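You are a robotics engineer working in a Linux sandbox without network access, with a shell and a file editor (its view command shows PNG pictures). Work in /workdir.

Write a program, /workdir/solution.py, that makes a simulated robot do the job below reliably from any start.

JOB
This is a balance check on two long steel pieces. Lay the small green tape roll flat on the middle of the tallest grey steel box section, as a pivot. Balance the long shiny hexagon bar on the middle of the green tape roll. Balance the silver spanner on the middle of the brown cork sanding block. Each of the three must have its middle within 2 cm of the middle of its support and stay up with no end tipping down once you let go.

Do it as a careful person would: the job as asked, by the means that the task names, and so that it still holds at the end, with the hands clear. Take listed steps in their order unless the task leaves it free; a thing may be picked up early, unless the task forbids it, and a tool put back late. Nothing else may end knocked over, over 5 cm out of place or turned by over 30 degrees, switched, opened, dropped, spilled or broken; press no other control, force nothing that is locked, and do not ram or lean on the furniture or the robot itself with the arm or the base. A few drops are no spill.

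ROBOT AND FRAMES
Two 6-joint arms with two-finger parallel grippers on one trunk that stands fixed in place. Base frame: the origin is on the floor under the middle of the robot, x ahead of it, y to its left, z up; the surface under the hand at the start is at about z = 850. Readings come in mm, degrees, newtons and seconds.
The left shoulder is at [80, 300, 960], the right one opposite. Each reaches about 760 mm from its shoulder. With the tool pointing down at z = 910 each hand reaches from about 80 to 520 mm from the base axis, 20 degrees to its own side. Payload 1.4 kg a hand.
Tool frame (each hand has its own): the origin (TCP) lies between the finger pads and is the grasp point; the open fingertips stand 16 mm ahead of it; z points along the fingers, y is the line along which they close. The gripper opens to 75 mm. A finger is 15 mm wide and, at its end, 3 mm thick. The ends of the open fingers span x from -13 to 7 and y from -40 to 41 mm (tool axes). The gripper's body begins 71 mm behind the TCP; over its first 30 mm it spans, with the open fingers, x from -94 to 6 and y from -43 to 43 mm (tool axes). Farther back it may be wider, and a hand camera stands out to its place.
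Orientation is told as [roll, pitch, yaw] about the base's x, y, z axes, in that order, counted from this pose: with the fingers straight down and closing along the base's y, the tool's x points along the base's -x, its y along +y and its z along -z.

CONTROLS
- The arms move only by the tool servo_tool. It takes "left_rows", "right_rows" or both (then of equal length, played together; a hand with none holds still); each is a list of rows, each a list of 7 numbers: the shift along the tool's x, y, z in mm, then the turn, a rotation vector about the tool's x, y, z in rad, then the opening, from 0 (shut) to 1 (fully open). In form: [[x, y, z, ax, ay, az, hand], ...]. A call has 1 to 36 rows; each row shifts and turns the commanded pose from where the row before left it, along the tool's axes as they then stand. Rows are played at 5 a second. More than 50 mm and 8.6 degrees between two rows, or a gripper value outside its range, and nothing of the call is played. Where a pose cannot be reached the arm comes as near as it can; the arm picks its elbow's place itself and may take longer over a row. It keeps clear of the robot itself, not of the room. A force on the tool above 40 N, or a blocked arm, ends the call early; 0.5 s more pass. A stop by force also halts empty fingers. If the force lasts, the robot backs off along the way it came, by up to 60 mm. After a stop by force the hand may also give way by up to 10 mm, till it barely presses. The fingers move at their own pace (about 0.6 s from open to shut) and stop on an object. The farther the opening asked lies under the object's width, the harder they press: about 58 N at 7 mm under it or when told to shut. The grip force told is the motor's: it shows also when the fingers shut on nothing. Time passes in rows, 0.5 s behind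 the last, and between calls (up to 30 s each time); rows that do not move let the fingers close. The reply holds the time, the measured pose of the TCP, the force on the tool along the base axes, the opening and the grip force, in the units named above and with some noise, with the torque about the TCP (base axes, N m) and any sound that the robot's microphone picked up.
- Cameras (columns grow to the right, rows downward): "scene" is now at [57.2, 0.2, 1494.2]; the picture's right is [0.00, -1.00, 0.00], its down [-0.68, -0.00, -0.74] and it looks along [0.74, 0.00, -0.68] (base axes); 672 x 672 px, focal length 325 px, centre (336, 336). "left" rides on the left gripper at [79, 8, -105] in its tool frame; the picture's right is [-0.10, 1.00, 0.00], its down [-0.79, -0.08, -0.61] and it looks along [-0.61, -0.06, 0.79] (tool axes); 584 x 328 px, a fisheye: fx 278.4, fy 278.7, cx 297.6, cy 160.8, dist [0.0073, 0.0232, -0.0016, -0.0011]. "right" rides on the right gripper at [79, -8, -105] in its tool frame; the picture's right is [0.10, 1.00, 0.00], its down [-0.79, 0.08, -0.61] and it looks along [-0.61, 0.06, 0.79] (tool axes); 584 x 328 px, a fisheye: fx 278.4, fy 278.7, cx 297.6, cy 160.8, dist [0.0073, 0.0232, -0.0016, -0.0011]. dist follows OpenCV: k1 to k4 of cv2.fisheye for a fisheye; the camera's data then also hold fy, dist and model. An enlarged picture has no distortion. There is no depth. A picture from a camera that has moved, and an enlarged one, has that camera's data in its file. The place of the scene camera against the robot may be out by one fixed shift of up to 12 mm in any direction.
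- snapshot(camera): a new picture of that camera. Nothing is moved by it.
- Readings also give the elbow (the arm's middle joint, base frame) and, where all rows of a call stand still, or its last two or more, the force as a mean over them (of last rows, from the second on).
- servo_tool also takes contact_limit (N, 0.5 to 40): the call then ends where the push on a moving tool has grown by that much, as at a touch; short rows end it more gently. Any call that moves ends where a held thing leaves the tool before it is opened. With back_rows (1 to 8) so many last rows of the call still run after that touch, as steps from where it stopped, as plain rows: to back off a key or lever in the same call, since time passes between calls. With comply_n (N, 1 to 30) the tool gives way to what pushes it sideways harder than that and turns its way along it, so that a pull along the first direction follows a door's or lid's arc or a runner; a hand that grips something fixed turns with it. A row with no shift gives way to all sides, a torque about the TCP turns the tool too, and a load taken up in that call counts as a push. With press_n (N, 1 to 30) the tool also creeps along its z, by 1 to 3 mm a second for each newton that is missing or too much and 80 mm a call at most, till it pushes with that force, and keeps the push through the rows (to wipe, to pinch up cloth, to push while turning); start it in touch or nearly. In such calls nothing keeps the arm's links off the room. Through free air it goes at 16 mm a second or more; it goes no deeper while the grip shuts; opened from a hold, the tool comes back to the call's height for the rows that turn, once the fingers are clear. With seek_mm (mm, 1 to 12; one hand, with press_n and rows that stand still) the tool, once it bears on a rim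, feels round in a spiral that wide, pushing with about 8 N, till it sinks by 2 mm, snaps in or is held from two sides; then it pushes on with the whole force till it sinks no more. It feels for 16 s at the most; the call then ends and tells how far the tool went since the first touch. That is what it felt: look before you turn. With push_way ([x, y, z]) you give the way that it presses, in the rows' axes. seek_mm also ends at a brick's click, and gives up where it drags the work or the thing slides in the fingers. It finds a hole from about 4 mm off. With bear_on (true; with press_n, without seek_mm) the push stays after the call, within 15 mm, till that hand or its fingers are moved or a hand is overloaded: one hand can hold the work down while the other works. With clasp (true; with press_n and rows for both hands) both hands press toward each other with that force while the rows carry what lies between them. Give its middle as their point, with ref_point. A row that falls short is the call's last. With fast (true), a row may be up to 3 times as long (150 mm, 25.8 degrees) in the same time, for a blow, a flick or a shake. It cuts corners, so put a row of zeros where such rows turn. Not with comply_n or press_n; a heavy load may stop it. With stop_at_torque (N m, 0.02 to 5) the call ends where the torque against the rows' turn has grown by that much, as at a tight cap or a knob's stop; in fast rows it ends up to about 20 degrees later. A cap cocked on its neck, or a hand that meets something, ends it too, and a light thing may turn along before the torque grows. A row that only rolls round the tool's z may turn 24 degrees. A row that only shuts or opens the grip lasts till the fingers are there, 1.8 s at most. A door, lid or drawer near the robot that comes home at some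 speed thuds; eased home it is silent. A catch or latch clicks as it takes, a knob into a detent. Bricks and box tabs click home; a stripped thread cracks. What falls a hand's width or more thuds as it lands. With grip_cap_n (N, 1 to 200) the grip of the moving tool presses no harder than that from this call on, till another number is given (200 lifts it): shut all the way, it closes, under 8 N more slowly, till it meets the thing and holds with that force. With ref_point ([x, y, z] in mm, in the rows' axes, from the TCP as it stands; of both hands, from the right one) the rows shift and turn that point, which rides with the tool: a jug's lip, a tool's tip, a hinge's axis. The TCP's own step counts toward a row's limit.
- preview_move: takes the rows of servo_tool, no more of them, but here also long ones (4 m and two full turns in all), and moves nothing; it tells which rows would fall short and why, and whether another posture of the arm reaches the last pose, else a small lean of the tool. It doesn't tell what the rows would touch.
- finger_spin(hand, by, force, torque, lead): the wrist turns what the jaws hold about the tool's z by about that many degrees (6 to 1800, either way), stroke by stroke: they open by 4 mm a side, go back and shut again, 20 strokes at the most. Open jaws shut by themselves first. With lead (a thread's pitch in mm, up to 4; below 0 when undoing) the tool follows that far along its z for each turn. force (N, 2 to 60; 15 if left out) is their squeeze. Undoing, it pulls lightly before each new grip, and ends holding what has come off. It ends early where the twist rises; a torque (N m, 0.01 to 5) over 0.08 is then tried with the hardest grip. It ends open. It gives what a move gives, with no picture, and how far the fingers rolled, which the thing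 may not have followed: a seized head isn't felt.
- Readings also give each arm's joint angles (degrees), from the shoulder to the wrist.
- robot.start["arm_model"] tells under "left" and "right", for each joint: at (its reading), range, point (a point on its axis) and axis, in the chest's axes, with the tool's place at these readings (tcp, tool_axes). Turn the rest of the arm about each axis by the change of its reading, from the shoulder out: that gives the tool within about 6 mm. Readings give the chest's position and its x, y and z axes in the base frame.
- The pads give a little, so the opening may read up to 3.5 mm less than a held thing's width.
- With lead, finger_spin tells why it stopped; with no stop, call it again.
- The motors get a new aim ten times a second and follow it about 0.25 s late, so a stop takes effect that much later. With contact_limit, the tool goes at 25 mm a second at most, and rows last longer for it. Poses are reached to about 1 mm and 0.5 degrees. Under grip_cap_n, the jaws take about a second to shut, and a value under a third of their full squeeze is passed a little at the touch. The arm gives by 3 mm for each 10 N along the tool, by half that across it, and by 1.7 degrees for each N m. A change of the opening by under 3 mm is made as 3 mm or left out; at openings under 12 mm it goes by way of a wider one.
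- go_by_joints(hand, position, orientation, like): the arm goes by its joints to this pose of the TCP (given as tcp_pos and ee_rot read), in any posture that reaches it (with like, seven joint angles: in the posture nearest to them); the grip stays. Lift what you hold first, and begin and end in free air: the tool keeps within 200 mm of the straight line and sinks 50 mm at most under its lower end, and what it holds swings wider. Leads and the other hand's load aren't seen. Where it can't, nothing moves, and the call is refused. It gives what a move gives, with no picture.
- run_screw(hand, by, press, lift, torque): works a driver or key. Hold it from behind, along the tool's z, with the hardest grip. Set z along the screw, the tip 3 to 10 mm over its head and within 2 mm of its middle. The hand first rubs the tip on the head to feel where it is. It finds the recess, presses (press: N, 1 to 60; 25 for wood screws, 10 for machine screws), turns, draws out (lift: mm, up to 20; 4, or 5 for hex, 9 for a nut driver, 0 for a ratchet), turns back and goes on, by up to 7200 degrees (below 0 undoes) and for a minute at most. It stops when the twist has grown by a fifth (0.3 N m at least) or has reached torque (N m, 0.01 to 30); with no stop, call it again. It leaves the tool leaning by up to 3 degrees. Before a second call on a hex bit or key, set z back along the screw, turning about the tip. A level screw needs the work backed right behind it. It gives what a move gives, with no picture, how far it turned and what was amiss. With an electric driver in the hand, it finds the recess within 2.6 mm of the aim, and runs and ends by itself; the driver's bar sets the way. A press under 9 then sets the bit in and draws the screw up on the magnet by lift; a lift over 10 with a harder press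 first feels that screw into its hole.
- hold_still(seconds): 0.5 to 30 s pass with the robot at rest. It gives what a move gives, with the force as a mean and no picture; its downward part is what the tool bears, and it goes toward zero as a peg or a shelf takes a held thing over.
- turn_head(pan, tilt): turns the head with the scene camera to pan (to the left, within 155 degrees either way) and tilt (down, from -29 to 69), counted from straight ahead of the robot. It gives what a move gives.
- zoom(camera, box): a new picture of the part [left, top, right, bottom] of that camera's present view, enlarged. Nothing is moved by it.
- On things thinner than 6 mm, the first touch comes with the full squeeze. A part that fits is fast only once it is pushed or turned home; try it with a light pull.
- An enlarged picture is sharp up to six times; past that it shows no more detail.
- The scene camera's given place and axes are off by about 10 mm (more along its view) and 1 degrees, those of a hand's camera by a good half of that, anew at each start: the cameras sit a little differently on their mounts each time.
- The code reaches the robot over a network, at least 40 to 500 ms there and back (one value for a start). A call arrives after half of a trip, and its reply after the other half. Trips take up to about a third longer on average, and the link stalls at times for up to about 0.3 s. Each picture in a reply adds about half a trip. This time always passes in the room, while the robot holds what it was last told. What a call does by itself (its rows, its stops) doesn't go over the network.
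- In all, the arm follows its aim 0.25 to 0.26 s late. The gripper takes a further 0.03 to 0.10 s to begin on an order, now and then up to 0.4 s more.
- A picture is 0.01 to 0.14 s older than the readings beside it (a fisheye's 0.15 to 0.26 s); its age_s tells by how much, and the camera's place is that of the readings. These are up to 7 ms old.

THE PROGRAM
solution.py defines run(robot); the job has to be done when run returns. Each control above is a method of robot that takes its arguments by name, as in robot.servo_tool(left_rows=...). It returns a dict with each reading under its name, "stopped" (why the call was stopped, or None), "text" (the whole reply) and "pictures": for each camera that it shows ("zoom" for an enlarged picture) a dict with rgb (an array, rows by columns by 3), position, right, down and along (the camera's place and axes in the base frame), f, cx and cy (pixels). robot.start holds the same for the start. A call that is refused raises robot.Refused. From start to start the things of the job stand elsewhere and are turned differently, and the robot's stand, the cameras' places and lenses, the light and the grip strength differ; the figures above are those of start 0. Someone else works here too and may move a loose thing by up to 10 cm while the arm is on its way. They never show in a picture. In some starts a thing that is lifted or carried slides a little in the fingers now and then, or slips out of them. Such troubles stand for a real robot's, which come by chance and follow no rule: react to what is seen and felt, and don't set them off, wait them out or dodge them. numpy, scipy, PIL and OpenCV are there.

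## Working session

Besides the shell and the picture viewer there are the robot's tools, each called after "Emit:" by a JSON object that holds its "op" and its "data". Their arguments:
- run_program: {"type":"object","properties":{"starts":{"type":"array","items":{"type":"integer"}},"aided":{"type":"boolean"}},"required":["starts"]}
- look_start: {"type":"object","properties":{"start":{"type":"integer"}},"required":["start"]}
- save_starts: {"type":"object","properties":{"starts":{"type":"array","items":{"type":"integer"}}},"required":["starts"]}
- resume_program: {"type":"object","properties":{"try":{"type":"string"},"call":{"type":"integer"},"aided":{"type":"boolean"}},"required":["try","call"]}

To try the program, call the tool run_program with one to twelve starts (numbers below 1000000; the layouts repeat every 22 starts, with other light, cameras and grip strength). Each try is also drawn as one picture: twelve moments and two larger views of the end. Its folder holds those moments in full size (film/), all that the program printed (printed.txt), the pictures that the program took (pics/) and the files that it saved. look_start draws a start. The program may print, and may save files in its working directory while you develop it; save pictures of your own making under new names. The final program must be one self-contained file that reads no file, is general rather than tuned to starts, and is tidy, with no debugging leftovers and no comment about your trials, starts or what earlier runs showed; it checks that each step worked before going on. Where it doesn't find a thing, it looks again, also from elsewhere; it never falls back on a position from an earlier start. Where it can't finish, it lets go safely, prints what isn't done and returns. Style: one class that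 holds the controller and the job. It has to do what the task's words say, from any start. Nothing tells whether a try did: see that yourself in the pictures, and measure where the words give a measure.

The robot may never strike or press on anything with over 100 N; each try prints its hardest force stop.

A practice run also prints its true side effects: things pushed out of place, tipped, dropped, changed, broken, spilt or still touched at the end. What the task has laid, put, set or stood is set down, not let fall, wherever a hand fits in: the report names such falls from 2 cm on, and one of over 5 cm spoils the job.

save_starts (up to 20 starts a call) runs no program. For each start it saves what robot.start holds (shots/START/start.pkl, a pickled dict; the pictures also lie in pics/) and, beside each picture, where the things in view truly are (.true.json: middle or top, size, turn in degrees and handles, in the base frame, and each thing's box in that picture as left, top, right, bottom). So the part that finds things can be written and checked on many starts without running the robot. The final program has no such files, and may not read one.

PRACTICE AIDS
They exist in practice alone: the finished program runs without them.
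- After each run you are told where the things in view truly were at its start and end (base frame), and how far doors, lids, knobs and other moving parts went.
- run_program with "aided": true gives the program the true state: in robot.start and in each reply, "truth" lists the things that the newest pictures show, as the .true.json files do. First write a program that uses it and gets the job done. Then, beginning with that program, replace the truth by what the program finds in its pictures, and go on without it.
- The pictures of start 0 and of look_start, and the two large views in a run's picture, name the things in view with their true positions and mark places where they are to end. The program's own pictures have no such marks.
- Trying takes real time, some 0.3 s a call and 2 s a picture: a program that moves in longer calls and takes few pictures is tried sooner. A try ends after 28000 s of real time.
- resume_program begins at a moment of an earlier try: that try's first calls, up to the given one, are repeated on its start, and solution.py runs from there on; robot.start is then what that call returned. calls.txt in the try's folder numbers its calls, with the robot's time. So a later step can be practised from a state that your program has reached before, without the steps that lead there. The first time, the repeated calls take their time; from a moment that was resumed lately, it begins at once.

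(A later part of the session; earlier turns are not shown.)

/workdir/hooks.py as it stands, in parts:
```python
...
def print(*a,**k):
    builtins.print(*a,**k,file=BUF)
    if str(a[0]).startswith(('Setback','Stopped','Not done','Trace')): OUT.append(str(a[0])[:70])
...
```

Emit:
{"op": "run_program", "data": {"starts": [451,452,453,454,455,456,457,458,459,460,461]}}

```text
start 451: the program ran to its end; ended at 428 s after 256 calls; force stops 0; side effects: none; picture: runs/028_start451/film.png
truly, at the start (base frame, mm): insulating tape middle [425.0, -41.0, 859.0], turned -47.0 degrees; tall box section middle [550.0, -137.0, 890.0], turned 124.0 degrees; spanner middle [366.0, 274.0, 854.0], turned 0.0 degrees; sanding block middle [546.0, 446.0, 865.0], turned -82.0 degrees; hexagon bar middle [463.0, 164.0, 858.0], turned 0.0 degrees; square tube middle [600.0, -310.0, 870.0], turned -90.0 degrees; black tube clamp pad middle [646.0, 250.0, 951.0], slid to 0.0 (shut -10.0, open 48.0); black tube clamp head middle [644.0, 250.0, 995.0], turned to 0.0 degrees (shut -170.0, open 170.0); yellow arm clamp pad middle [649.0, -150.0, 912.0], slid to 0.0 (shut -20.0, open 48.0); locking bolt head middle [700.0, -450.0, 882.0], turned to 0.0 degrees (shut 0.0, open 360.0); black tube clamp screw middle [639.0, 250.0, 1127.0], turned to 0.0 degrees (shut -900.0, open 4320.0); yellow arm clamp screw middle [643.0, -150.0, 1097.0], turned to 0.0 degrees (shut -1800.0, open 4320.0); yellow arm clamp arm middle [724.0, -150.0, 969.0], slid to -0.0 (shut -88.0, open 64.0); angle stop middle [713.0, -450.0, 937.0], turned 0.0 degrees; scale stop middle [700.0, 550.0, 862.0], turned -90.0 degrees; wide box section middle [700.0, 50.0, 870.0], turned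 -90.0 degrees
truly, at the end (base frame, mm): insulating tape middle [550.0, -139.0, 939.0], turned -71.0 degrees; tall box section middle [550.0, -137.0, 890.0], turned 124.0 degrees; spanner middle [542.0, 445.0, 882.0], turned 20.0 degrees; sanding block middle [546.0, 446.0, 865.0], turned -82.0 degrees; hexagon bar middle [552.0, -144.0, 956.0], turned -47.0 degrees
truly, parts that move: black tube clamp pad slides from -10 (shut) to 48 (open) mm: 0 at the start, 0 to 0 on the way, 0 at the end; black tube clamp head turns from -170 (shut) to 170 (open) degrees: 0 at the start, 0 to 0 on the way, 0 at the end; yellow arm clamp pad slides from -20 (shut) to 48 (open) mm: 0 at the start, 0 to 0 on the way, 0 at the end; locking bolt head turns from 0 (shut) to 360 (open) degrees: 0 at the start, 0 to 0 on the way, -0 at the end; black tube clamp screw turns from -900 (shut) to 4320 (open) degrees: 0 at the start, 0 to 0 on the way, 0 at the end; yellow arm clamp screw turns from -1800 (shut) to 4320 (open) degrees: 0 at the start, 0 to 0 on the way, 0 at the end; yellow arm clamp arm slides from -88 (shut) to 64 (open) mm: -0 at the start, -0 to -0 on the way, -0 at the end; black tube clamp arm slides from -106 (shut) to 64 (open) mm: 0 at the start, 0 to 0 on the way, 0 at the end
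Setback: the tape roll is no longer where it was.
The tape roll lies on the tall box section, 3 mm from its middle.
The hexagon bar lies on the tape roll, 5 mm from its middle.
The spanner lies on the cork block, 5 mm from its middle.

start 452: the program ran to its end; ended at 365 s after 219 calls; force stops 0; side effects: none; picture: runs/028_start452/film.png
truly, at the start (base frame, mm): insulating tape middle [436.0, -91.0, 859.0], turned -113.0 degrees; tall box section middle [590.0, -56.0, 890.0], turned 101.0 degrees; spanner middle [394.0, 210.0, 854.0], turned 0.0 degrees; sanding block middle [536.0, 384.0, 865.0], turned 83.0 degrees; hexagon bar middle [525.0, 64.0, 858.0], turned 0.0 degrees; square tube middle [650.0, -310.0, 870.0], turned -90.0 degrees; black tube clamp pad middle [696.0, 250.0, 951.0], slid to 0.0 (shut -10.0, open 48.0); black tube clamp head middle [694.0, 250.0, 995.0], turned to 0.0 degrees (shut -170.0, open 170.0); yellow arm clamp pad middle [699.0, -150.0, 912.0], slid to 0.0 (shut -20.0, open 48.0); locking bolt head middle [750.0, -450.0, 882.0], turned to 0.0 degrees (shut 0.0, open 360.0); black tube clamp screw middle [689.0, 250.0, 1127.0], turned to 0.0 degrees (shut -900.0, open 4320.0); yellow arm clamp screw middle [693.0, -150.0, 1097.0], turned to 0.0 degrees (shut -1800.0, open 4320.0); yellow arm clamp arm middle [774.0, -150.0, 969.0], slid to -0.0 (shut -88.0, open 64.0); angle stop middle [763.0, -450.0, 937.0], turned 0.0 degrees; scale stop middle [750.0, 550.0, 862.0], turned -90.0 degrees; wide box section middle [750.0, 50.0, 870.0], turned -90.0 degrees
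truly, at the end (base frame, mm): insulating tape middle [586.0, -57.0, 939.0], turned -117.0 degrees; tall box section middle [590.0, -56.0, 890.0], turned 101.0 degrees; spanner middle [538.0, 384.0, 882.0], turned 12.0 degrees; sanding block middle [536.0, 384.0, 865.0], turned 83.0 degrees; hexagon bar middle [586.0, -52.0, 956.0], turned 27.0 degrees
truly, parts that move: black tube clamp pad slides from -10 (shut) to 48 (open) mm: 0 at the start, 0 to 0 on the way, 0 at the end; black tube clamp head turns from -170 (shut) to 170 (open) degrees: 0 at the start, 0 to 0 on the way, 0 at the end; yellow arm clamp pad slides from -20 (shut) to 48 (open) mm: 0 at the start, 0 to 0 on the way, 0 at the end; locking bolt head turns from 0 (shut) to 360 (open) degrees: 0 at the start, 0 to 0 on the way, 0 at the end; black tube clamp screw turns from -900 (shut) to 4320 (open) degrees: 0 at the start, 0 to 0 on the way, 0 at the end; yellow arm clamp screw turns from -1800 (shut) to 4320 (open) degrees: 0 at the start, 0 to 0 on the way, 0 at the end; yellow arm clamp arm slides from -88 (shut) to 64 (open) mm: -0 at the start, -0 to -0 on the way, -0 at the end; black tube clamp arm slides from -106 (shut) to 64 (open) mm: 0 at the start, 0 to 0 on the way, 0 at the end
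The tape roll lies on the tall box section, 2 mm from its middle.
The hexagon bar lies on the tape roll, 6 mm from its middle.
The spanner lies on the cork block, 2 mm from its middle.

start 453: the program ran to its end; ended at 336 s after 235 calls; force stops 0; side effects: none; picture: runs/028_start453/film.png
truly, at the start (base frame, mm): insulating tape middle [448.0, -300.0, 859.0], turned 109.0 degrees; tall box section middle [566.0, -322.0, 890.0], turned 72.0 degrees; spanner middle [487.0, 226.0, 854.0], turned 0.0 degrees; sanding block middle [474.0, 338.0, 865.0], turned -112.0 degrees; hexagon bar middle [466.0, 36.0, 858.0], turned 0.0 degrees; black tube clamp pad middle [696.0, 350.0, 951.0], slid to 0.0 (shut -10.0, open 48.0); black tube clamp head middle [694.0, 350.0, 995.0], turned to 0.0 degrees (shut -170.0, open 170.0); black tube clamp screw middle [689.0, 350.0, 1127.0], turned to 0.0 degrees (shut -900.0, open 4320.0); wide box section middle [750.0, 150.0, 870.0], turned -90.0 degrees; black tube clamp arm middle [823.0, 350.0, 1000.0], slid to 0.0 (shut -106.0, open 64.0)
truly, at the end (base frame, mm): insulating tape middle [565.0, -323.0, 939.0], turned 109.0 degrees; tall box section middle [566.0, -322.0, 890.0], turned 72.0 degrees; spanner middle [476.0, 338.0, 882.0], turned 7.0 degrees; sanding block middle [474.0, 337.0, 865.0], turned -111.0 degrees; hexagon bar middle [562.0, -318.0, 956.0], turned 1.0 degrees
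truly, parts that move: black tube clamp pad slides from -10 (shut) to 48 (open) mm: 0 at the start, 0 to 0 on the way, 0 at the end; black tube clamp head turns from -170 (shut) to 170 (open) degrees: 0 at the start, 0 to 0 on the way, 0 at the end; black tube clamp screw turns from -900 (shut) to 4320 (open) degrees: 0 at the start, 0 to 0 on the way, 0 at the end; black tube clamp arm slides from -106 (shut) to 64 (open) mm: 0 at the start, 0 to 0 on the way, 0 at the end; yellow arm clamp screw turns from -1800 (shut) to 4320 (open) degrees: 0 at the start, 0 to 0 on the way, 0 at the end; yellow arm clamp pad slides from -20 (shut) to 48 (open) mm: 0 at the start, 0 to 0 on the way, 0 at the end; yellow arm clamp arm slides from -88 (shut) to 64 (open) mm: -0 at the start, -0 to -0 on the way, -0 at the end; locking bolt head turns from 0 (shut) to 360 (open) degrees: 0 at the start, 0 to 0 on the way, 0 at the end
Setback: the spanner is no longer where it was.
The tape roll lies on the tall box section, 3 mm from its middle.
The hexagon bar lies on the tape roll, 5 mm from its middle.
The spanner lies on the cork block, 1 mm from its middle.

start 454: the program ran to its end; ended at 712 s after 392 calls; force stops 0; side effects: none; picture: runs/028_start454/film.png
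truly, at the start (base frame, mm): insulating tape middle [343.0, -289.0, 859.0], turned 0.0 degrees; tall box section middle [509.0, -457.0, 890.0], turned -116.0 degrees; spanner middle [481.0, -69.0, 854.0], turned 0.0 degrees; sanding block middle [576.0, 134.0, 865.0], turned 137.0 degrees; hexagon bar middle [563.0, -211.0, 858.0], turned 0.0 degrees; square tube middle [600.0, -360.0, 870.0], turned -90.0 degrees; black tube clamp pad middle [646.0, 200.0, 951.0], slid to 0.0 (shut -10.0, open 48.0); yellow arm clamp pad middle [649.0, -200.0, 912.0], slid to 0.0 (shut -20.0, open 48.0); black tube clamp head middle [644.0, 200.0, 995.0], turned to 0.0 degrees (shut -170.0, open 170.0); yellow arm clamp screw middle [643.0, -200.0, 1097.0], turned to 0.0 degrees (shut -1800.0, open 4320.0); black tube clamp screw middle [639.0, 200.0, 1127.0], turned to 0.0 degrees (shut -900.0, open 4320.0); yellow arm clamp arm middle [724.0, -200.0, 969.0], slid to -0.0 (shut -88.0, open 64.0); locking bolt head middle [700.0, -500.0, 882.0], turned to 0.0 degrees (shut 0.0, open 360.0); scale stop middle [700.0, 500.0, 862.0], turned -90.0 degrees; angle stop middle [713.0, -500.0, 937.0], turned 0.0 degrees; black tube clamp arm middle [773.0, 200.0, 1000.0], slid to 0.0 (shut -106.0, open 64.0)
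truly, at the end (base frame, mm): insulating tape middle [506.0, -455.0, 939.0], turned 10.0 degrees; tall box section middle [509.0, -457.0, 890.0], turned -116.0 degrees; spanner middle [573.0, 133.0, 882.0], turned 3.0 degrees; sanding block middle [576.0, 134.0, 865.0], turned 137.0 degrees; hexagon bar middle [506.0, -456.0, 956.0], turned -2.0 degrees
truly, parts that move: black tube clamp pad slides from -10 (shut) to 48 (open) mm: 0 at the start, 0 to 0 on the way, 0 at the end; yellow arm clamp pad slides from -20 (shut) to 48 (open) mm: 0 at the start, 0 to 0 on the way, 0 at the end; black tube clamp head turns from -170 (shut) to 170 (open) degrees: 0 at the start, 0 to 0 on the way, 0 at the end; yellow arm clamp screw turns from -1800 (shut) to 4320 (open) degrees: 0 at the start, 0 to 0 on the way, 0 at the end; black tube clamp screw turns from -900 (shut) to 4320 (open) degrees: 0 at the start, 0 to 0 on the way, 0 at the end; yellow arm clamp arm slides from -88 (shut) to 64 (open) mm: -0 at the start, -0 to -0 on the way, -0 at the end; locking bolt head turns from 0 (shut) to 360 (open) degrees: 0 at the start, 0 to 0 on the way, 0 at the end; black tube clamp arm slides from -106 (shut) to 64 (open) mm: 0 at the start, 0 to 0 on the way, 0 at the end
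Setback: the hexagon bar is not held at its middle.
Setback: the spanner left the fingers.
Setback: the spanner is not held at its middle.
The tape roll lies on the tall box section, 0 mm from its middle.
The hexagon bar lies on the tape roll, 1 mm from its middle.
The spanner lies on the cork block, 5 mm from its middle.

start 455: the program ran to its end; ended at 388 s after 251 calls; force stops 0; side effects: none; picture: runs/028_start455/film.png
truly, at the start (base frame, mm): insulating tape middle [464.0, -1.0, 859.0], turned 72.0 degrees; tall box section middle [579.0, 81.0, 890.0], turned 1.0 degrees; spanner middle [518.0, 286.0, 854.0], turned 0.0 degrees; sanding block middle [462.0, 466.0, 865.0], turned 25.0 degrees; hexagon bar middle [498.0, 175.0, 858.0], turned 0.0 degrees; square tube middle [650.0, -360.0, 870.0], turned -90.0 degrees; yellow arm clamp pad middle [699.0, -200.0, 912.0], slid to 0.0 (shut -20.0, open 48.0); black tube clamp pad middle [696.0, 200.0, 951.0], slid to 0.0 (shut -10.0, open 48.0); black tube clamp head middle [694.0, 200.0, 995.0], turned to 0.0 degrees (shut -170.0, open 170.0); yellow arm clamp screw middle [693.0, -200.0, 1097.0], turned to 0.0 degrees (shut -1800.0, open 4320.0); black tube clamp screw middle [689.0, 200.0, 1127.0], turned to 0.0 degrees (shut -900.0, open 4320.0); yellow arm clamp arm middle [774.0, -200.0, 969.0], slid to -0.0 (shut -88.0, open 64.0); locking bolt head middle [750.0, -500.0, 882.0], turned to 0.0 degrees (shut 0.0, open 360.0); scale stop middle [750.0, 500.0, 862.0], turned -90.0 degrees; angle stop middle [763.0, -500.0, 937.0], turned 0.0 degrees
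truly, at the end (base frame, mm): insulating tape middle [578.0, 80.0, 939.0], turned 66.0 degrees; tall box section middle [579.0, 81.0, 890.0], turned 1.0 degrees; spanner middle [464.0, 468.0, 882.0], turned 21.0 degrees; sanding block middle [462.0, 466.0, 865.0], turned 25.0 degrees; hexagon bar middle [578.0, 77.0, 956.0], turned -24.0 degrees
truly, parts that move: yellow arm clamp pad slides from -20 (shut) to 48 (open) mm: 0 at the start, 0 to 0 on the way, 0 at the end; black tube clamp pad slides from -10 (shut) to 48 (open) mm: 0 at the start, 0 to 0 on the way, 0 at the end; black tube clamp head turns from -170 (shut) to 170 (open) degrees: 0 at the start, 0 to 0 on the way, 0 at the end; yellow arm clamp screw turns from -1800 (shut) to 4320 (open) degrees: 0 at the start, 0 to 0 on the way, 0 at the end; black tube clamp screw turns from -900 (shut) to 4320 (open) degrees: 0 at the start, 0 to 0 on the way, 0 at the end; yellow arm clamp arm slides from -88 (shut) to 64 (open) mm: -0 at the start, -0 to -0 on the way, -0 at the end; locking bolt head turns from 0 (shut) to 360 (open) degrees: 0 at the start, 0 to 0 on the way, 0 at the end; black tube clamp arm slides from -106 (shut) to 64 (open) mm: 0 at the start, 0 to 0 on the way, 0 at the end
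Setback: the tape roll is no longer where it was.
Setback: the hexagon bar left the fingers.
The tape roll lies on the tall box section, 2 mm from its middle.
The hexagon bar lies on the tape roll, 3 mm from its middle.
The spanner lies on the cork block, 2 mm from its middle.

start 456: the program ran to its end; ended at 313 s after 215 calls; force stops 0; side effects: none; picture: runs/028_start456/film.png
truly, at the start (base frame, mm): insulating tape middle [452.0, -154.0, 859.0], turned -8.0 degrees; tall box section middle [668.0, -135.0, 890.0], turned 76.0 degrees; spanner middle [398.0, 219.0, 854.0], turned 0.0 degrees; sanding block middle [480.0, 328.0, 865.0], turned -160.0 degrees; hexagon bar middle [512.0, -17.0, 858.0], turned 0.0 degrees; square tube middle [650.0, -360.0, 870.0], turned -90.0 degrees; yellow arm clamp pad middle [699.0, -200.0, 912.0], slid to 0.0 (shut -20.0, open 48.0); black tube clamp pad middle [696.0, 200.0, 951.0], slid to 0.0 (shut -10.0, open 48.0); black tube clamp head middle [694.0, 200.0, 995.0], turned to 0.0 degrees (shut -170.0, open 170.0); yellow arm clamp screw middle [693.0, -200.0, 1097.0], turned to 0.0 degrees (shut -1800.0, open 4320.0); black tube clamp screw middle [689.0, 200.0, 1127.0], turned to 0.0 degrees (shut -900.0, open 4320.0); yellow arm clamp arm middle [774.0, -200.0, 969.0], slid to -0.0 (shut -88.0, open 64.0); scale stop middle [750.0, 500.0, 862.0], turned -90.0 degrees; locking bolt head middle [750.0, -500.0, 882.0], turned to 0.0 degrees (shut 0.0, open 360.0); angle stop middle [763.0, -500.0, 937.0], turned 0.0 degrees
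truly, at the end (base frame, mm): insulating tape middle [662.0, -135.0, 939.0], turned -23.0 degrees; tall box section middle [668.0, -135.0, 890.0], turned 76.0 degrees; spanner middle [479.0, 327.0, 882.0], turned 5.0 degrees; sanding block middle [479.0, 328.0, 865.0], turned -160.0 degrees; hexagon bar middle [664.0, -130.0, 956.0], turned 12.0 degrees
truly, parts that move: yellow arm clamp pad slides from -20 (shut) to 48 (open) mm: 0 at the start, 0 to 0 on the way, 0 at the end; black tube clamp pad slides from -10 (shut) to 48 (open) mm: 0 at the start, 0 to 0 on the way, 0 at the end; black tube clamp head turns from -170 (shut) to 170 (open) degrees: 0 at the start, 0 to 0 on the way, 0 at the end; yellow arm clamp screw turns from -1800 (shut) to 4320 (open) degrees: 0 at the start, 0 to 0 on the way, 0 at the end; black tube clamp screw turns from -900 (shut) to 4320 (open) degrees: 0 at the start, 0 to 0 on the way, 0 at the end; yellow arm clamp arm slides from -88 (shut) to 64 (open) mm: -0 at the start, -0 to -0 on the way, -0 at the end; locking bolt head turns from 0 (shut) to 360 (open) degrees: 0 at the start, 0 to 0 on the way, 0 at the end; black tube clamp arm slides from -106 (shut) to 64 (open) mm: 0 at the start, 0 to 0 on the way, 0 at the end
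The tape roll lies on the tall box section, 8 mm from its middle.
The hexagon bar lies on the tape roll, 6 mm from its middle.
The spanner lies on the cork block, 3 mm from its middle.

start 457: the program ran to its end; ended at 302 s after 221 calls; force stops 0; side effects: none; picture: runs/028_start457/film.png
truly, at the start (base frame, mm): insulating tape middle [440.0, -342.0, 859.0], turned -120.0 degrees; tall box section middle [461.0, -187.0, 890.0], turned 154.0 degrees; spanner middle [562.0, 72.0, 854.0], turned 0.0 degrees; sanding block middle [403.0, 206.0, 865.0], turned -155.0 degrees; hexagon bar middle [542.0, -16.0, 858.0], turned 0.0 degrees; black tube clamp pad middle [696.0, 300.0, 951.0], slid to 0.0 (shut -10.0, open 48.0); black tube clamp head middle [694.0, 300.0, 995.0], turned to 0.0 degrees (shut -170.0, open 170.0); black tube clamp screw middle [689.0, 300.0, 1127.0], turned to 0.0 degrees (shut -900.0, open 4320.0); wide box section middle [750.0, 100.0, 870.0], turned -90.0 degrees; black tube clamp arm middle [823.0, 300.0, 1000.0], slid to 0.0 (shut -106.0, open 64.0)
truly, at the end (base frame, mm): insulating tape middle [460.0, -187.0, 939.0], turned -100.0 degrees; tall box section middle [461.0, -187.0, 890.0], turned 154.0 degrees; spanner middle [414.0, 200.0, 882.0], turned -17.0 degrees; sanding block middle [403.0, 205.0, 865.0], turned -155.0 degrees; hexagon bar middle [458.0, -184.0, 956.0], turned 13.0 degrees
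truly, parts that move: black tube clamp pad slides from -10 (shut) to 48 (open) mm: 0 at the start, 0 to 0 on the way, 0 at the end; black tube clamp head turns from -170 (shut) to 170 (open) degrees: 0 at the start, 0 to 0 on the way, 0 at the end; black tube clamp screw turns from -900 (shut) to 4320 (open) degrees: 0 at the start, 0 to 0 on the way, 0 at the end; black tube clamp arm slides from -106 (shut) to 64 (open) mm: 0 at the start, 0 to 0 on the way, 0 at the end; yellow arm clamp pad slides from -20 (shut) to 48 (open) mm: 0 at the start, 0 to 0 on the way, 0 at the end; yellow arm clamp screw turns from -1800 (shut) to 4320 (open) degrees: 0 at the start, 0 to 0 on the way, 0 at the end; yellow arm clamp arm slides from -88 (shut) to 64 (open) mm: -0 at the start, -0 to -0 on the way, -0 at the end; locking bolt head turns from 0 (shut) to 360 (open) degrees: 0 at the start, 0 to 0 on the way, 0 at the end
The tape roll lies on the tall box section, 0 mm from its middle.
The hexagon bar lies on the tape roll, 5 mm from its middle.
The spanner lies on the cork block, 8 mm from its middle.

start 458: the program ran to its end; ended at 336 s after 237 calls; force stops 0; side effects: none; picture: runs/028_start458/film.png
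truly, at the start (base frame, mm): insulating tape middle [443.0, -66.0, 859.0], turned 72.0 degrees; tall box section middle [590.0, -110.0, 890.0], turned 46.0 degrees; spanner middle [449.0, 246.0, 854.0], turned 0.0 degrees; sanding block middle [418.0, 429.0, 865.0], turned -34.0 degrees; hexagon bar middle [492.0, 107.0, 858.0], turned 0.0 degrees; square tube middle [700.0, -260.0, 870.0], turned -90.0 degrees; black tube clamp pad middle [746.0, 300.0, 951.0], slid to 0.0 (shut -10.0, open 48.0); black tube clamp head middle [744.0, 300.0, 995.0], turned to 0.0 degrees (shut -170.0, open 170.0); yellow arm clamp pad middle [749.0, -100.0, 912.0], slid to 0.0 (shut -20.0, open 48.0); locking bolt head middle [800.0, -400.0, 882.0], turned to 0.0 degrees (shut 0.0, open 360.0); black tube clamp screw middle [739.0, 300.0, 1127.0], turned to 0.0 degrees (shut -900.0, open 4320.0); wide box section middle [800.0, 100.0, 870.0], turned -90.0 degrees
truly, at the end (base frame, mm): insulating tape middle [586.0, -106.0, 939.0], turned 63.0 degrees; tall box section middle [590.0, -110.0, 890.0], turned 46.0 degrees; spanner middle [418.0, 429.0, 882.0], turned 21.0 degrees; sanding block middle [418.0, 429.0, 865.0], turned -34.0 degrees; hexagon bar middle [586.0, -101.0, 956.0], turned 21.0 degrees
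truly, parts that move: black tube clamp pad slides from -10 (shut) to 48 (open) mm: 0 at the start, 0 to 0 on the way, 0 at the end; black tube clamp head turns from -170 (shut) to 170 (open) degrees: 0 at the start, 0 to 0 on the way, 0 at the end; yellow arm clamp pad slides from -20 (shut) to 48 (open) mm: 0 at the start, 0 to 0 on the way, 0 at the end; locking bolt head turns from 0 (shut) to 360 (open) degrees: 0 at the start, 0 to 0 on the way, 0 at the end; black tube clamp screw turns from -900 (shut) to 4320 (open) degrees: 0 at the start, 0 to 0 on the way, 0 at the end; yellow arm clamp screw turns from -1800 (shut) to 4320 (open) degrees: 0 at the start, 0 to 0 on the way, 0 at the end; black tube clamp arm slides from -106 (shut) to 64 (open) mm: 0 at the start, 0 to 0 on the way, 0 at the end; yellow arm clamp arm slides from -88 (shut) to 64 (open) mm: -0 at the start, -0 to -0 on the way, -0 at the end
Setback: the spanner left the fingers.
The tape roll lies on the tall box section, 2 mm from its middle.
The hexagon bar lies on the tape roll, 7 mm from its middle.
The spanner lies on the cork block, 2 mm from its middle.

start 459: the program ran to its end; ended at 426 s after 303 calls; force stops 0; side effects: none; picture: runs/028_start459/film.png
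truly, at the start (base frame, mm): insulating tape middle [466.0, 177.0, 859.0], turned 4.0 degrees; tall box section middle [597.0, 30.0, 890.0], turned -33.0 degrees; spanner middle [555.0, 392.0, 854.0], turned 0.0 degrees; sanding block middle [539.0, 586.0, 865.0], turned 4.0 degrees; hexagon bar middle [606.0, 250.0, 858.0], turned 0.0 degrees; square tube middle [650.0, -310.0, 870.0], turned -90.0 degrees; black tube clamp pad middle [696.0, 250.0, 951.0], slid to 0.0 (shut -10.0, open 48.0); black tube clamp head middle [694.0, 250.0, 995.0], turned to 0.0 degrees (shut -170.0, open 170.0); yellow arm clamp pad middle [699.0, -150.0, 912.0], slid to 0.0 (shut -20.0, open 48.0); black tube clamp screw middle [689.0, 250.0, 1127.0], turned to 0.0 degrees (shut -900.0, open 4320.0); locking bolt head middle [750.0, -450.0, 882.0], turned to 0.0 degrees (shut 0.0, open 360.0); yellow arm clamp screw middle [693.0, -150.0, 1097.0], turned to 0.0 degrees (shut -1800.0, open 4320.0); yellow arm clamp arm middle [774.0, -150.0, 969.0], slid to -0.0 (shut -88.0, open 64.0); angle stop middle [763.0, -450.0, 937.0], turned 0.0 degrees; wide box section middle [750.0, 50.0, 870.0], turned -90.0 degrees; scale stop middle [750.0, 550.0, 862.0], turned -90.0 degrees
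truly, at the end (base frame, mm): insulating tape middle [596.0, 26.0, 939.0], turned -15.0 degrees; tall box section middle [597.0, 30.0, 890.0], turned -33.0 degrees; spanner middle [540.0, 587.0, 883.0], turned 31.0 degrees; sanding block middle [539.0, 586.0, 865.0], turned 4.0 degrees; hexagon bar middle [593.0, 24.0, 956.0], turned -29.0 degrees
truly, parts that move: black tube clamp pad slides from -10 (shut) to 48 (open) mm: 0 at the start, 0 to 0 on the way, 0 at the end; black tube clamp head turns from -170 (shut) to 170 (open) degrees: 0 at the start, 0 to 0 on the way, 0 at the end; yellow arm clamp pad slides from -20 (shut) to 48 (open) mm: 0 at the start, 0 to 0 on the way, 0 at the end; black tube clamp screw turns from -900 (shut) to 4320 (open) degrees: 0 at the start, 0 to 0 on the way, 0 at the end; locking bolt head turns from 0 (shut) to 360 (open) degrees: 0 at the start, 0 to 0 on the way, -0 at the end; yellow arm clamp screw turns from -1800 (shut) to 4320 (open) degrees: 0 at the start, 0 to 0 on the way, 0 at the end; yellow arm clamp arm slides from -88 (shut) to 64 (open) mm: -0 at the start, -0 to -0 on the way, -0 at the end; black tube clamp arm slides from -106 (shut) to 64 (open) mm: 0 at the start, 0 to 0 on the way, 0 at the end
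Setback: the hexagon bar left the fingers.
Setback: the hexagon bar left the fingers.
The tape roll lies on the tall box section, 5 mm from its middle.
The hexagon bar lies on the tape roll, 4 mm from its middle.
The spanner lies on the cork block, 1 mm from its middle.

start 460: the program ran to its end; ended at 355 s after 219 calls; force stops 0; side effects: none; picture: runs/028_start460/film.png
truly, at the start (base frame, mm): insulating tape middle [367.0, -201.0, 859.0], turned 29.0 degrees; tall box section middle [543.0, -162.0, 890.0], turned 169.0 degrees; spanner middle [478.0, 210.0, 854.0], turned 0.0 degrees; sanding block middle [433.0, 373.0, 865.0], turned -7.0 degrees; hexagon bar middle [431.0, -23.0, 858.0], turned 0.0 degrees; square tube middle [650.0, -310.0, 870.0], turned -90.0 degrees; black tube clamp pad middle [696.0, 250.0, 951.0], slid to 0.0 (shut -10.0, open 48.0); black tube clamp head middle [694.0, 250.0, 995.0], turned to 0.0 degrees (shut -170.0, open 170.0); yellow arm clamp pad middle [699.0, -150.0, 912.0], slid to 0.0 (shut -20.0, open 48.0); black tube clamp screw middle [689.0, 250.0, 1127.0], turned to 0.0 degrees (shut -900.0, open 4320.0); locking bolt head middle [750.0, -450.0, 882.0], turned to 0.0 degrees (shut 0.0, open 360.0); yellow arm clamp screw middle [693.0, -150.0, 1097.0], turned to 0.0 degrees (shut -1800.0, open 4320.0); yellow arm clamp arm middle [774.0, -150.0, 969.0], slid to -0.0 (shut -88.0, open 64.0); angle stop middle [763.0, -450.0, 937.0], turned 0.0 degrees; scale stop middle [750.0, 550.0, 862.0], turned -90.0 degrees; wide box section middle [750.0, 50.0, 870.0], turned -90.0 degrees
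truly, at the end (base frame, mm): insulating tape middle [540.0, -166.0, 939.0], turned 25.0 degrees; tall box section middle [543.0, -162.0, 890.0], turned 169.0 degrees; spanner middle [435.0, 375.0, 882.0], turned 11.0 degrees; sanding block middle [433.0, 373.0, 865.0], turned -7.0 degrees; hexagon bar middle [540.0, -165.0, 956.0], turned 26.0 degrees
truly, parts that move: black tube clamp pad slides from -10 (shut) to 48 (open) mm: 0 at the start, 0 to 0 on the way, 0 at the end; black tube clamp head turns from -170 (shut) to 170 (open) degrees: 0 at the start, 0 to 0 on the way, 0 at the end; yellow arm clamp pad slides from -20 (shut) to 48 (open) mm: 0 at the start, 0 to 0 on the way, 0 at the end; black tube clamp screw turns from -900 (shut) to 4320 (open) degrees: 0 at the start, 0 to 0 on the way, 0 at the end; locking bolt head turns from 0 (shut) to 360 (open) degrees: 0 at the start, 0 to 0 on the way, 0 at the end; yellow arm clamp screw turns from -1800 (shut) to 4320 (open) degrees: 0 at the start, 0 to 0 on the way, 0 at the end; yellow arm clamp arm slides from -88 (shut) to 64 (open) mm: -0 at the start, -0 to -0 on the way, -0 at the end; black tube clamp arm slides from -106 (shut) to 64 (open) mm: 0 at the start, 0 to 0 on the way, 0 at the end
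The tape roll lies on the tall box section, 5 mm from its middle.
The hexagon bar lies on the tape roll, 1 mm from its middle.
The spanner lies on the cork block, 2 mm from its middle.

start 461: the program ran to its end; ended at 323 s after 226 calls; force stops 0; side effects: none; picture: runs/028_start461/film.png
truly, at the start (base frame, mm): insulating tape middle [433.0, -177.0, 859.0], turned -75.0 degrees; tall box section middle [579.0, -200.0, 890.0], turned 65.0 degrees; spanner middle [464.0, 192.0, 854.0], turned 0.0 degrees; sanding block middle [529.0, 325.0, 865.0], turned -141.0 degrees; hexagon bar middle [493.0, -6.0, 858.0], turned 0.0 degrees; square tube middle [700.0, -310.0, 870.0], turned -90.0 degrees; black tube clamp pad middle [746.0, 250.0, 951.0], slid to 0.0 (shut -10.0, open 48.0); black tube clamp head middle [744.0, 250.0, 995.0], turned to 0.0 degrees (shut -170.0, open 170.0); yellow arm clamp pad middle [749.0, -150.0, 912.0], slid to 0.0 (shut -20.0, open 48.0); black tube clamp screw middle [739.0, 250.0, 1127.0], turned to 0.0 degrees (shut -900.0, open 4320.0); locking bolt head middle [800.0, -450.0, 882.0], turned to 0.0 degrees (shut 0.0, open 360.0); yellow arm clamp screw middle [743.0, -150.0, 1097.0], turned to 0.0 degrees (shut -1800.0, open 4320.0)
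truly, at the end (base frame, mm): insulating tape middle [577.0, -198.0, 939.0], turned -53.0 degrees; tall box section middle [579.0, -200.0, 890.0], turned 65.0 degrees; spanner middle [530.0, 321.0, 882.0], turned 6.0 degrees; sanding block middle [529.0, 321.0, 865.0], turned -140.0 degrees; hexagon bar middle [576.0, -195.0, 956.0], turned 10.0 degrees
truly, parts that move: black tube clamp pad slides from -10 (shut) to 48 (open) mm: 0 at the start, 0 to 0 on the way, 0 at the end; black tube clamp head turns from -170 (shut) to 170 (open) degrees: 0 at the start, 0 to 0 on the way, 0 at the end; yellow arm clamp pad slides from -20 (shut) to 48 (open) mm: 0 at the start, 0 to 0 on the way, 0 at the end; black tube clamp screw turns from -900 (shut) to 4320 (open) degrees: 0 at the start, 0 to 0 on the way, 0 at the end; locking bolt head turns from 0 (shut) to 360 (open) degrees: 0 at the start, 0 to 0 on the way, 0 at the end; yellow arm clamp screw turns from -1800 (shut) to 4320 (open) degrees: 0 at the start, 0 to 0 on the way, 0 at the end; black tube clamp arm slides from -106 (shut) to 64 (open) mm: 0 at the start, 0 to 0 on the way, 0 at the end; yellow arm clamp arm slides from -88 (shut) to 64 (open) mm: -0 at the start, -0 to -0 on the way, -0 at the end
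Setback: the tape roll is no longer where it was.
The tape roll lies on the tall box section, 3 mm from its middle.
The hexagon bar lies on the tape roll, 4 mm from its middle.
The spanner lies on the cork block, 0 mm from its middle.
```

View /workdir/runs/028_start454/film.png

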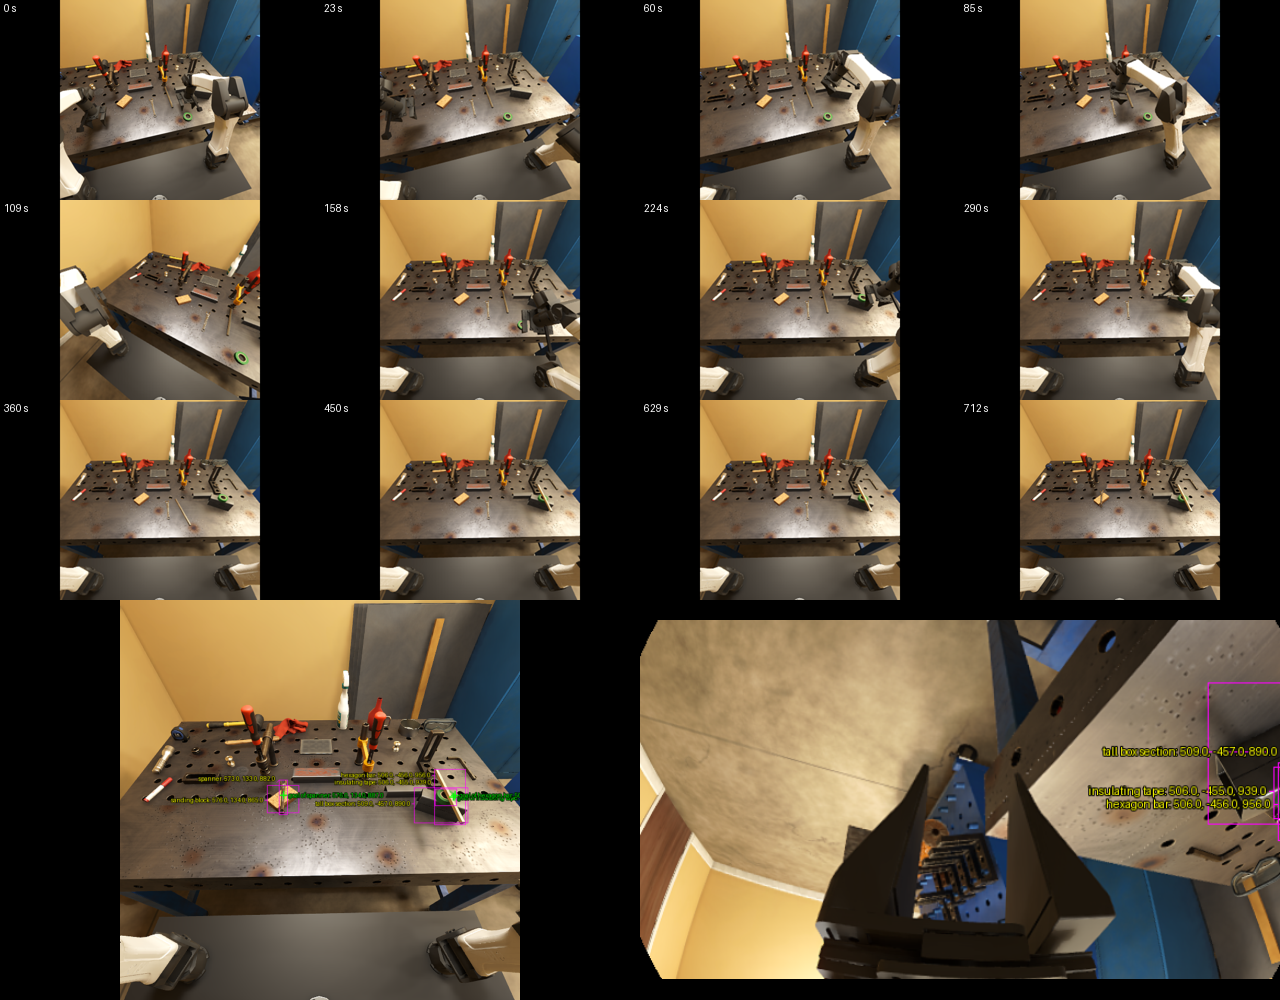

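```bash
cd /workdir && ls runs/028_start454 runs/028_start454/film && cat runs/028_start454/printed.txt && head -30 runs/028_start454/calls.txt
```

```text
runs/028_start454:
calls.txt
film
film.png
pics
printed.txt
solution.py

runs/028_start454/film:
00_0s.png
01_23s.png
02_60s.png
03_85s.png
04_109s.png
05_158s.png
06_224s.png
07_290s.png
08_360s.png
09_450s.png
10_629s.png
11_712s.png
Setback: the hexagon bar is not held at its middle.
Setback: the spanner left the fingers.
Setback: the spanner is not held at its middle.
The tape roll lies on the tall box section, 0 mm from its middle.
The hexagon bar lies on the tape roll, 1 mm from its middle.
The spanner lies on the cork block, 5 mm from its middle.
1 1.2 s servo_tool
2 2.8 s servo_tool
3 6.0 s servo_tool
4 7.4 s servo_tool
5 9.0 s servo_tool
6 12.4 s servo_tool
7 16.7 s servo_tool
8 18.2 s hold_still
9 18.6 s snapshot
10 21.3 s servo_tool
11 22.8 s hold_still
12 23.2 s snapshot
13 25.4 s servo_tool
14 26.8 s hold_still
15 27.3 s snapshot
16 30.2 s servo_tool
17 31.6 s hold_still
18 32.1 s snapshot
19 35.6 s servo_tool
20 37.1 s hold_still
21 37.6 s snapshot
22 40.3 s servo_tool
23 41.8 s hold_still
24 42.3 s snapshot
25 45.9 s servo_tool
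26 47.4 s hold_still
27 47.8 s snapshot
28 50.4 s servo_tool
29 51.9 s hold_still
30 52.4 s snapshot
```

```bash
cd /workdir && ls runs/028_start457/pics | tail -12; python3 - <<'E'
from PIL import Image
import glob
im=Image.open(sorted(glob.glob('runs/028_start457/film/*.png'))[-1]); print(im.size)
E
grep -n "def \|^class " solution.py
```

```text
222_left.json
222_left.png
234_left.json
234_left.png
235_zoom.json
235_zoom.png
247_zoom.json
247_zoom.png
248_zoom.json
248_zoom.png
249_zoom.json
249_zoom.png
(640, 400)
74:def tool_axes(pose):
82:def turn(vector):
86:def heading(degrees):
91:def put(points, place):
98:def lattice(*axes):
102:def body_points(name):
108:def over(places, support, place, margin):
115:def hand_bodies(gap):
122:def wrist_bodies():
128:def hand_spheres(gap):
137:def load_spheres(name, hold, tilt):
147:def planned_hold(name, tilt, shift):
154:def make_grip(name, hand, tilt, shift, skew=0):
160:def squared(places, grip):
165:def holding_pose(place, tilt, hold):
172:def backed(pose, back, up, aside=0):
178:def arch_poses(places, tilt):
184:def arm_geometry(start, hand):
199:def twist_at(view, errors):
204:def corrected(view, errors):
210:def project(view, points):
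221:def uncovered(view, bodies):
229:def masked(view, ignored, blank=()):
235:def from_above(views, z=TABLE, corner=MAP_CORNER, shape=MAP_SHAPE):
247:def blur(image, sigma):
251:def texture(picture):
258:def match_patches(first, second, usable, reach, step):
282:def table_hits(view, rays, errors):
292:def solve_errors(links, errors, scales):
308:def standing_points(front, others):
337:def edge(points, weight, faces=((0, 0, 1), (0, 0, 1)), bulge=0):
345:def block_edges(size):
354:def tape_edges():
360:def blanks(length):
369:def bar_edges():
377:def spanner_edges():
386:def jaw_edges(lean):
396:def tints(rgb):
402:def edge_field(rgb):
410:def sample(image, pixels):
415:def agreement(name, places, views, share=0.45):
437:def refine(name, start, views, stiffness=0.0):
449:def candidates(name, views, middle, reach):
474:def off_colour(name, place, views):
490:class BalanceCheck:
493:    def __init__(self, robot):
511:    def arm_basis(self, hand, point):
525:    def tool(self, hand):
532:    def pose(self, hand):
536:    def polar(self, hand, pose):
541:    def cartesian(self, hand, polar):
545:    def own_side(self, hand, polar):
549:    def reach_margin(self, hand, poses):
570:    def path(self, hand, start, goal, count):
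574:    def play(self, hand, rows, **options):
584:    def holds(self, hand, name):
588:    def move(self, hand, goal, step=35):
602:    def settle(self, hand, goal, tolerance, step=35):
612:    def lower(self, hand, goal, beyond):
629:    def set_gap(self, hand, gap, **options):
635:    def obstacles(self, *ignored):
642:    def strain(self, hand, poses, spheres, obstacles, room):
650:    def best_route(self, hand, routes):
657:        def total(route):
665:    def travel(self, hand, goal, tolerance):
678:    def lift(self, hand):
688:    def park(self, hand):
698:    def station_cost(self, grip, places, tilt, obstacles, loaded):
712:    def grips(self, name):
718:    def best_station(self, grip, places, obstacles):
726:    def best_take(self, square, obstacles):
741:    def takes(self, name):
747:    def seats(self, name):
752:    def table_spots(self, name):
759:    def turning_cost(self, grip, places, obstacles):
764:    def plan(self, name, seated, spots):
789:    def view(self, picture, owner):
801:    def hand_view(self, hand):
812:    def turn_head(self, pan):
817:    def zoom(self, point, span, pan=0):
826:    def table_views(self, pan=0):
830:    def calibrate(self, higher):
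851:    def fit_errors(self, front, groups):
870:    def judge(self, name, place, views):
885:    def find(self, name, views, moved=False):
908:    def viewpoints(self):
918:    def survey(self):
930:    def sighting(self, name, expected, views):
944:    def confirm(self, hand, name):
953:    def confirm_seat(self, at):
968:    def follow(self, hand, support):
978:    def upside_down(self):
988:    def take(self, grip, azimuth):
993:        def place():
996:        def work():
1018:    def seat(self):
1035:    def set_aside(self, spot):
1050:    def set_down(self, place, tilt):
1059:    def held_at(self):
1064:    def draw_up(self):
1068:    def release(self, at):
1081:    def miss(self, name):
1087:    def next_move(self):
1097:    def transfer(self, name, seated, spots):
1107:    def turn_over(self, spots):
1125:    def prepare(self):
1137:    def work(self):
1158:    def let_go(self):
1167:    def run(self):
1180:def run(robot):
```

```bash
cd /workdir && python3 - <<'E'
from PIL import Image, ImageDraw
import glob
S=210
starts=list(range(451,462))
sheet=Image.new('RGB',(S*6,S*4))
for i,s in enumerate(starts):
    z=sorted(glob.glob(f'runs/028_start{s}/pics/*_zoom.png'))[-3:]
    for j,f in enumerate((z[-2],z[-1])):
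        im=Image.open(f).convert('RGB'); im.thumbnail((S,S))
        ImageDraw.Draw(im).text((3,3),f'{s}',fill=(255,255,0))
        k=2*i+j
        sheet.paste(im,((k%6)*S,(k//6)*S))
sheet.save('view/end_028.png')
E
sed -n 1078,1181p solution.py
```

```text
    # ------------------------------------------------------------ the job

    def miss(self, name):
        """How far a thing's middle is from its seat on its support."""
        if name in self.unseen or SUPPORT[name] in self.unseen:
            return np.inf
        return np.linalg.norm((self.places[name] - self.seats(name)[0])[:3])

    def next_move(self):
        """The thing to move next and whether it goes to its seat; None if nothing more can be done."""
        for name, support in SUPPORT.items():
            covered = name == TAPE and self.miss(BAR) < SIZE[TAPE][0] / 2
            limit = ACCEPTED if covered or self.tries[name] > 2 else CENTRED
            ready = support not in SUPPORT or self.miss(support) < ACCEPTED
            if ready and limit < self.miss(name) < np.inf and self.tries[name] < TRIES:
                return (BAR, False) if covered else (name, True)
        return None, False

    def transfer(self, name, seated, spots):
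        """Bring a thing to its seat, or to one of these spots of the table, from which it goes on later."""
        grip, azimuth, spot = self.plan(name, seated, spots)
        self.take(grip, azimuth)
        self.lift(grip.hand)
        if spot is None:
            self.seat()
        else:
            self.set_aside(spot)

    def turn_over(self, spots):
        """Turn the spanner end over end where it lies, or else bring it to a spot with room for that."""
        x, y, z, yaw = self.places[SPANNER]
        place, way = np.array([[x, y, z, (yaw + 90) % 180 - 90]]), 1 if heading(yaw)[0] > 0 else -1
        grips = [make_grip(SPANNER, hand, tilt, way * RING) for hand, tilt in product(SIDE, range(24, 43, 6))]
        costs = [self.turning_cost(grip, place, self.obstacles(SPANNER))[0] for grip in grips]
        if min(costs) > 25 or z > TABLE + 20:
            costs = np.min([self.turning_cost(grip, spots, self.obstacles()) for grip in grips], 0)
            return self.transfer(SPANNER, False, spots[costs < max(costs.min(), 10) + 5])
        grip = grips[np.argmin(costs)]
        self.take(grip, place[0, 3])
        self.set_gap(grip.hand, 0, grip_cap_n=LOOSE)
        _, *arch, last = arch_poses(self.load.origin, grip.tilt)[::way]
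        for pose in (*arch, last + 20 * UP):
            self.settle(grip.hand, pose, 11, step=10)
        self.lower(grip.hand, last, 0)
        self.release(np.array([x, y, z, yaw + 180]))

    def prepare(self):
        """Calibrate, find the things, and keep as clutter only what is none of them."""
        for higher in (0, 15, 30):
            if self.calibrate(higher):
                break
        else:
            raise RuntimeError("the cameras could not be matched with the table")
        self.survey()
        self.first_places = dict(self.places)
        for name, place in self.places.items():
            self.clutter = self.clutter[cKDTree(put(body_points(name), place)).query(self.clutter)[0] > 25]

    def work(self):
        """Move things until a look at the table shows nothing more to do."""
        self.prepare()
        for turn_number in range(3 * TRIES):
            try:
                if self.load:
                    self.set_aside(self.load.origin)
                if turn_number:
                    self.survey()
                name, seated = self.next_move()
                if name is None:
                    return
                self.unseen.append(name)
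                self.tries[name] += 1
                if name == SPANNER and self.tries[name] < TRIES - 2 and self.upside_down():
                    self.turn_over(self.table_spots(name))
                else:
                    self.transfer(name, seated, self.table_spots(name))
            except (RuntimeError, self.robot.Refused) as setback:
                print(f"Setback: {setback}.")

    def let_go(self):
        """Put down whatever is still held, right where it is, and clear the hands."""
        if self.load:
            pose = self.pose(self.load.hand)
            self.lower(self.load.hand, pose * (1 - UP) + TABLE * UP, 0)
            self.release(self.held_at())
        for hand in SIDE:
            self.park(hand)

    def run(self):
        for part in (self.work, self.let_go):
            try:
                part()
            except (RuntimeError, self.robot.Refused) as trouble:
                print(f"Stopped: {trouble}.")
        for name, support in SUPPORT.items():
            if self.miss(name) < ACCEPTED:
                print(f"The {name} lies on the {support}, {self.miss(name):.0f} mm from its middle.")
            else:
                print(f"Not done: the {name} was not seen to lie on the middle of the {support}.")


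def run(robot):
    BalanceCheck(robot).run()
```

View /workdir/view/end_028.png

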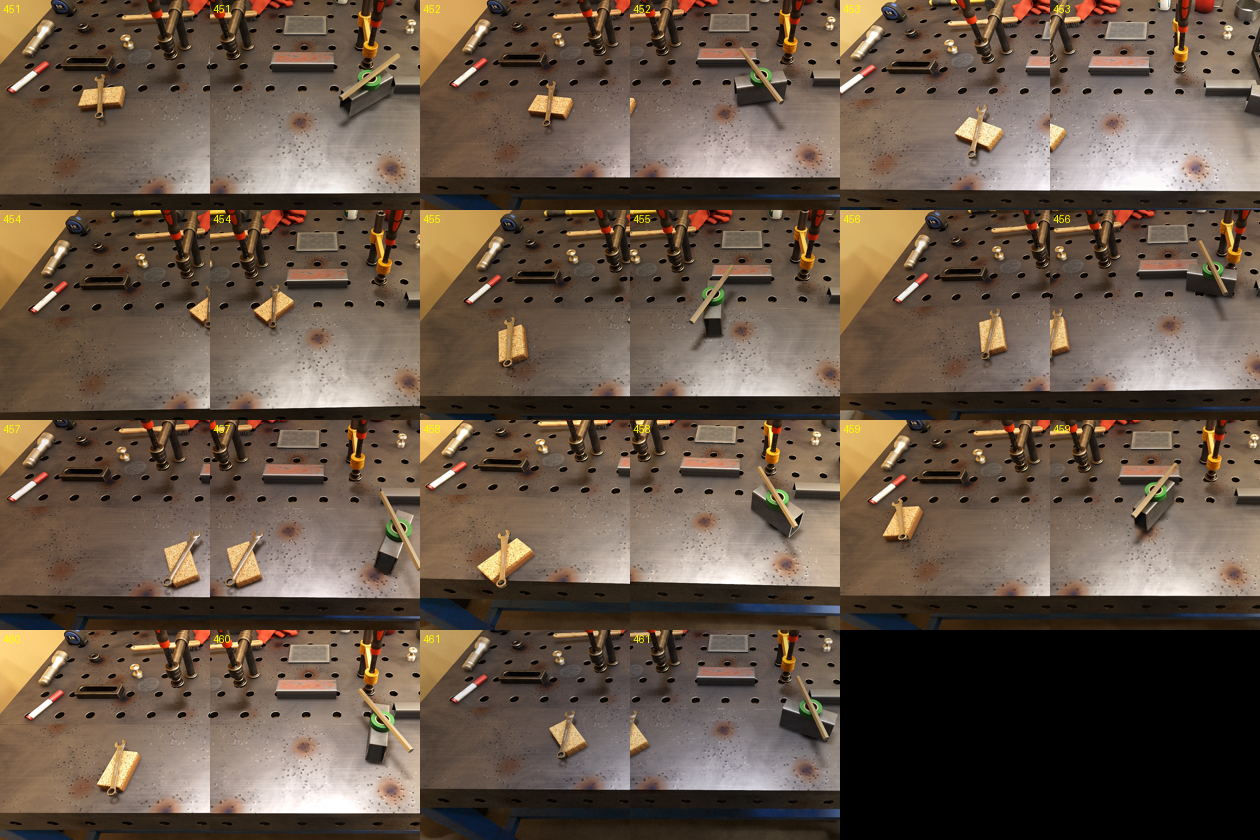

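```bash
cd /workdir && python3 - <<'E'
from PIL import Image
import glob
z=sorted(glob.glob('runs/028_start453/pics/*_zoom.png'))[-3]
im=Image.open(z).convert('RGB'); im.thumbnail((560,560)); im.save('view/end_453.png')
E
cmp solution.py runs/028_start461/solution.py && cmp solution.py runs/027_start440/solution.py && echo "tested file unchanged"
grep -n "open(\|pickle\|truth\|imwrite\|\.save(" solution.py; grep -n "^import\|^from" solution.py
echo slips; grep -c "left the fingers" runs/027_start*/printed.txt runs/028_start*/printed.txt | grep -v ":0"
echo other; cat runs/027_start*/printed.txt runs/028_start*/printed.txt | grep -v "^The " | sort | uniq -c
```

```text
tested file unchanged
6:from collections import Counter
7:from itertools import product
8:from types import SimpleNamespace as Record
10:import cv2
11:import numpy as np
12:from scipy.spatial import cKDTree
13:from scipy.spatial.transform import Rotation
slips
runs/027_start441/printed.txt:1
runs/027_start447/printed.txt:2
runs/027_start448/printed.txt:1
runs/027_start449/printed.txt:1
runs/028_start454/printed.txt:1
runs/028_start455/printed.txt:1
runs/028_start458/printed.txt:1
runs/028_start459/printed.txt:2
other
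      1 Setback: the hexagon bar is no longer where it was.
      1 Setback: the hexagon bar is not held at its middle.
      6 Setback: the hexagon bar left the fingers.
      3 Setback: the spanner is no longer where it was.
      1 Setback: the spanner is not held at its middle.
      3 Setback: the spanner left the fingers.
      6 Setback: the tape roll is no longer where it was.
      1 Setback: the tape roll left the fingers.
```

View /workdir/view/end_453.png

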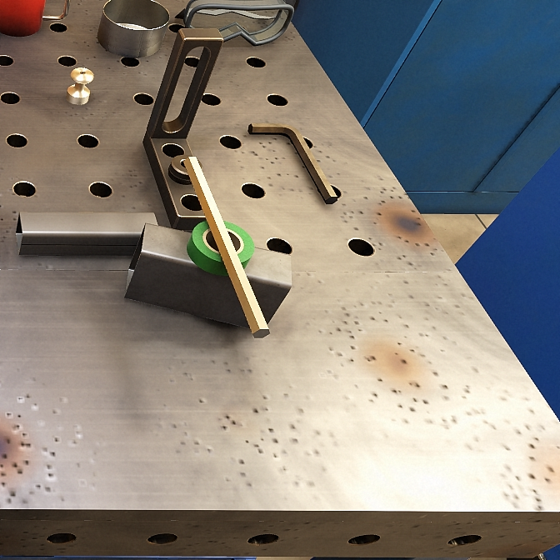

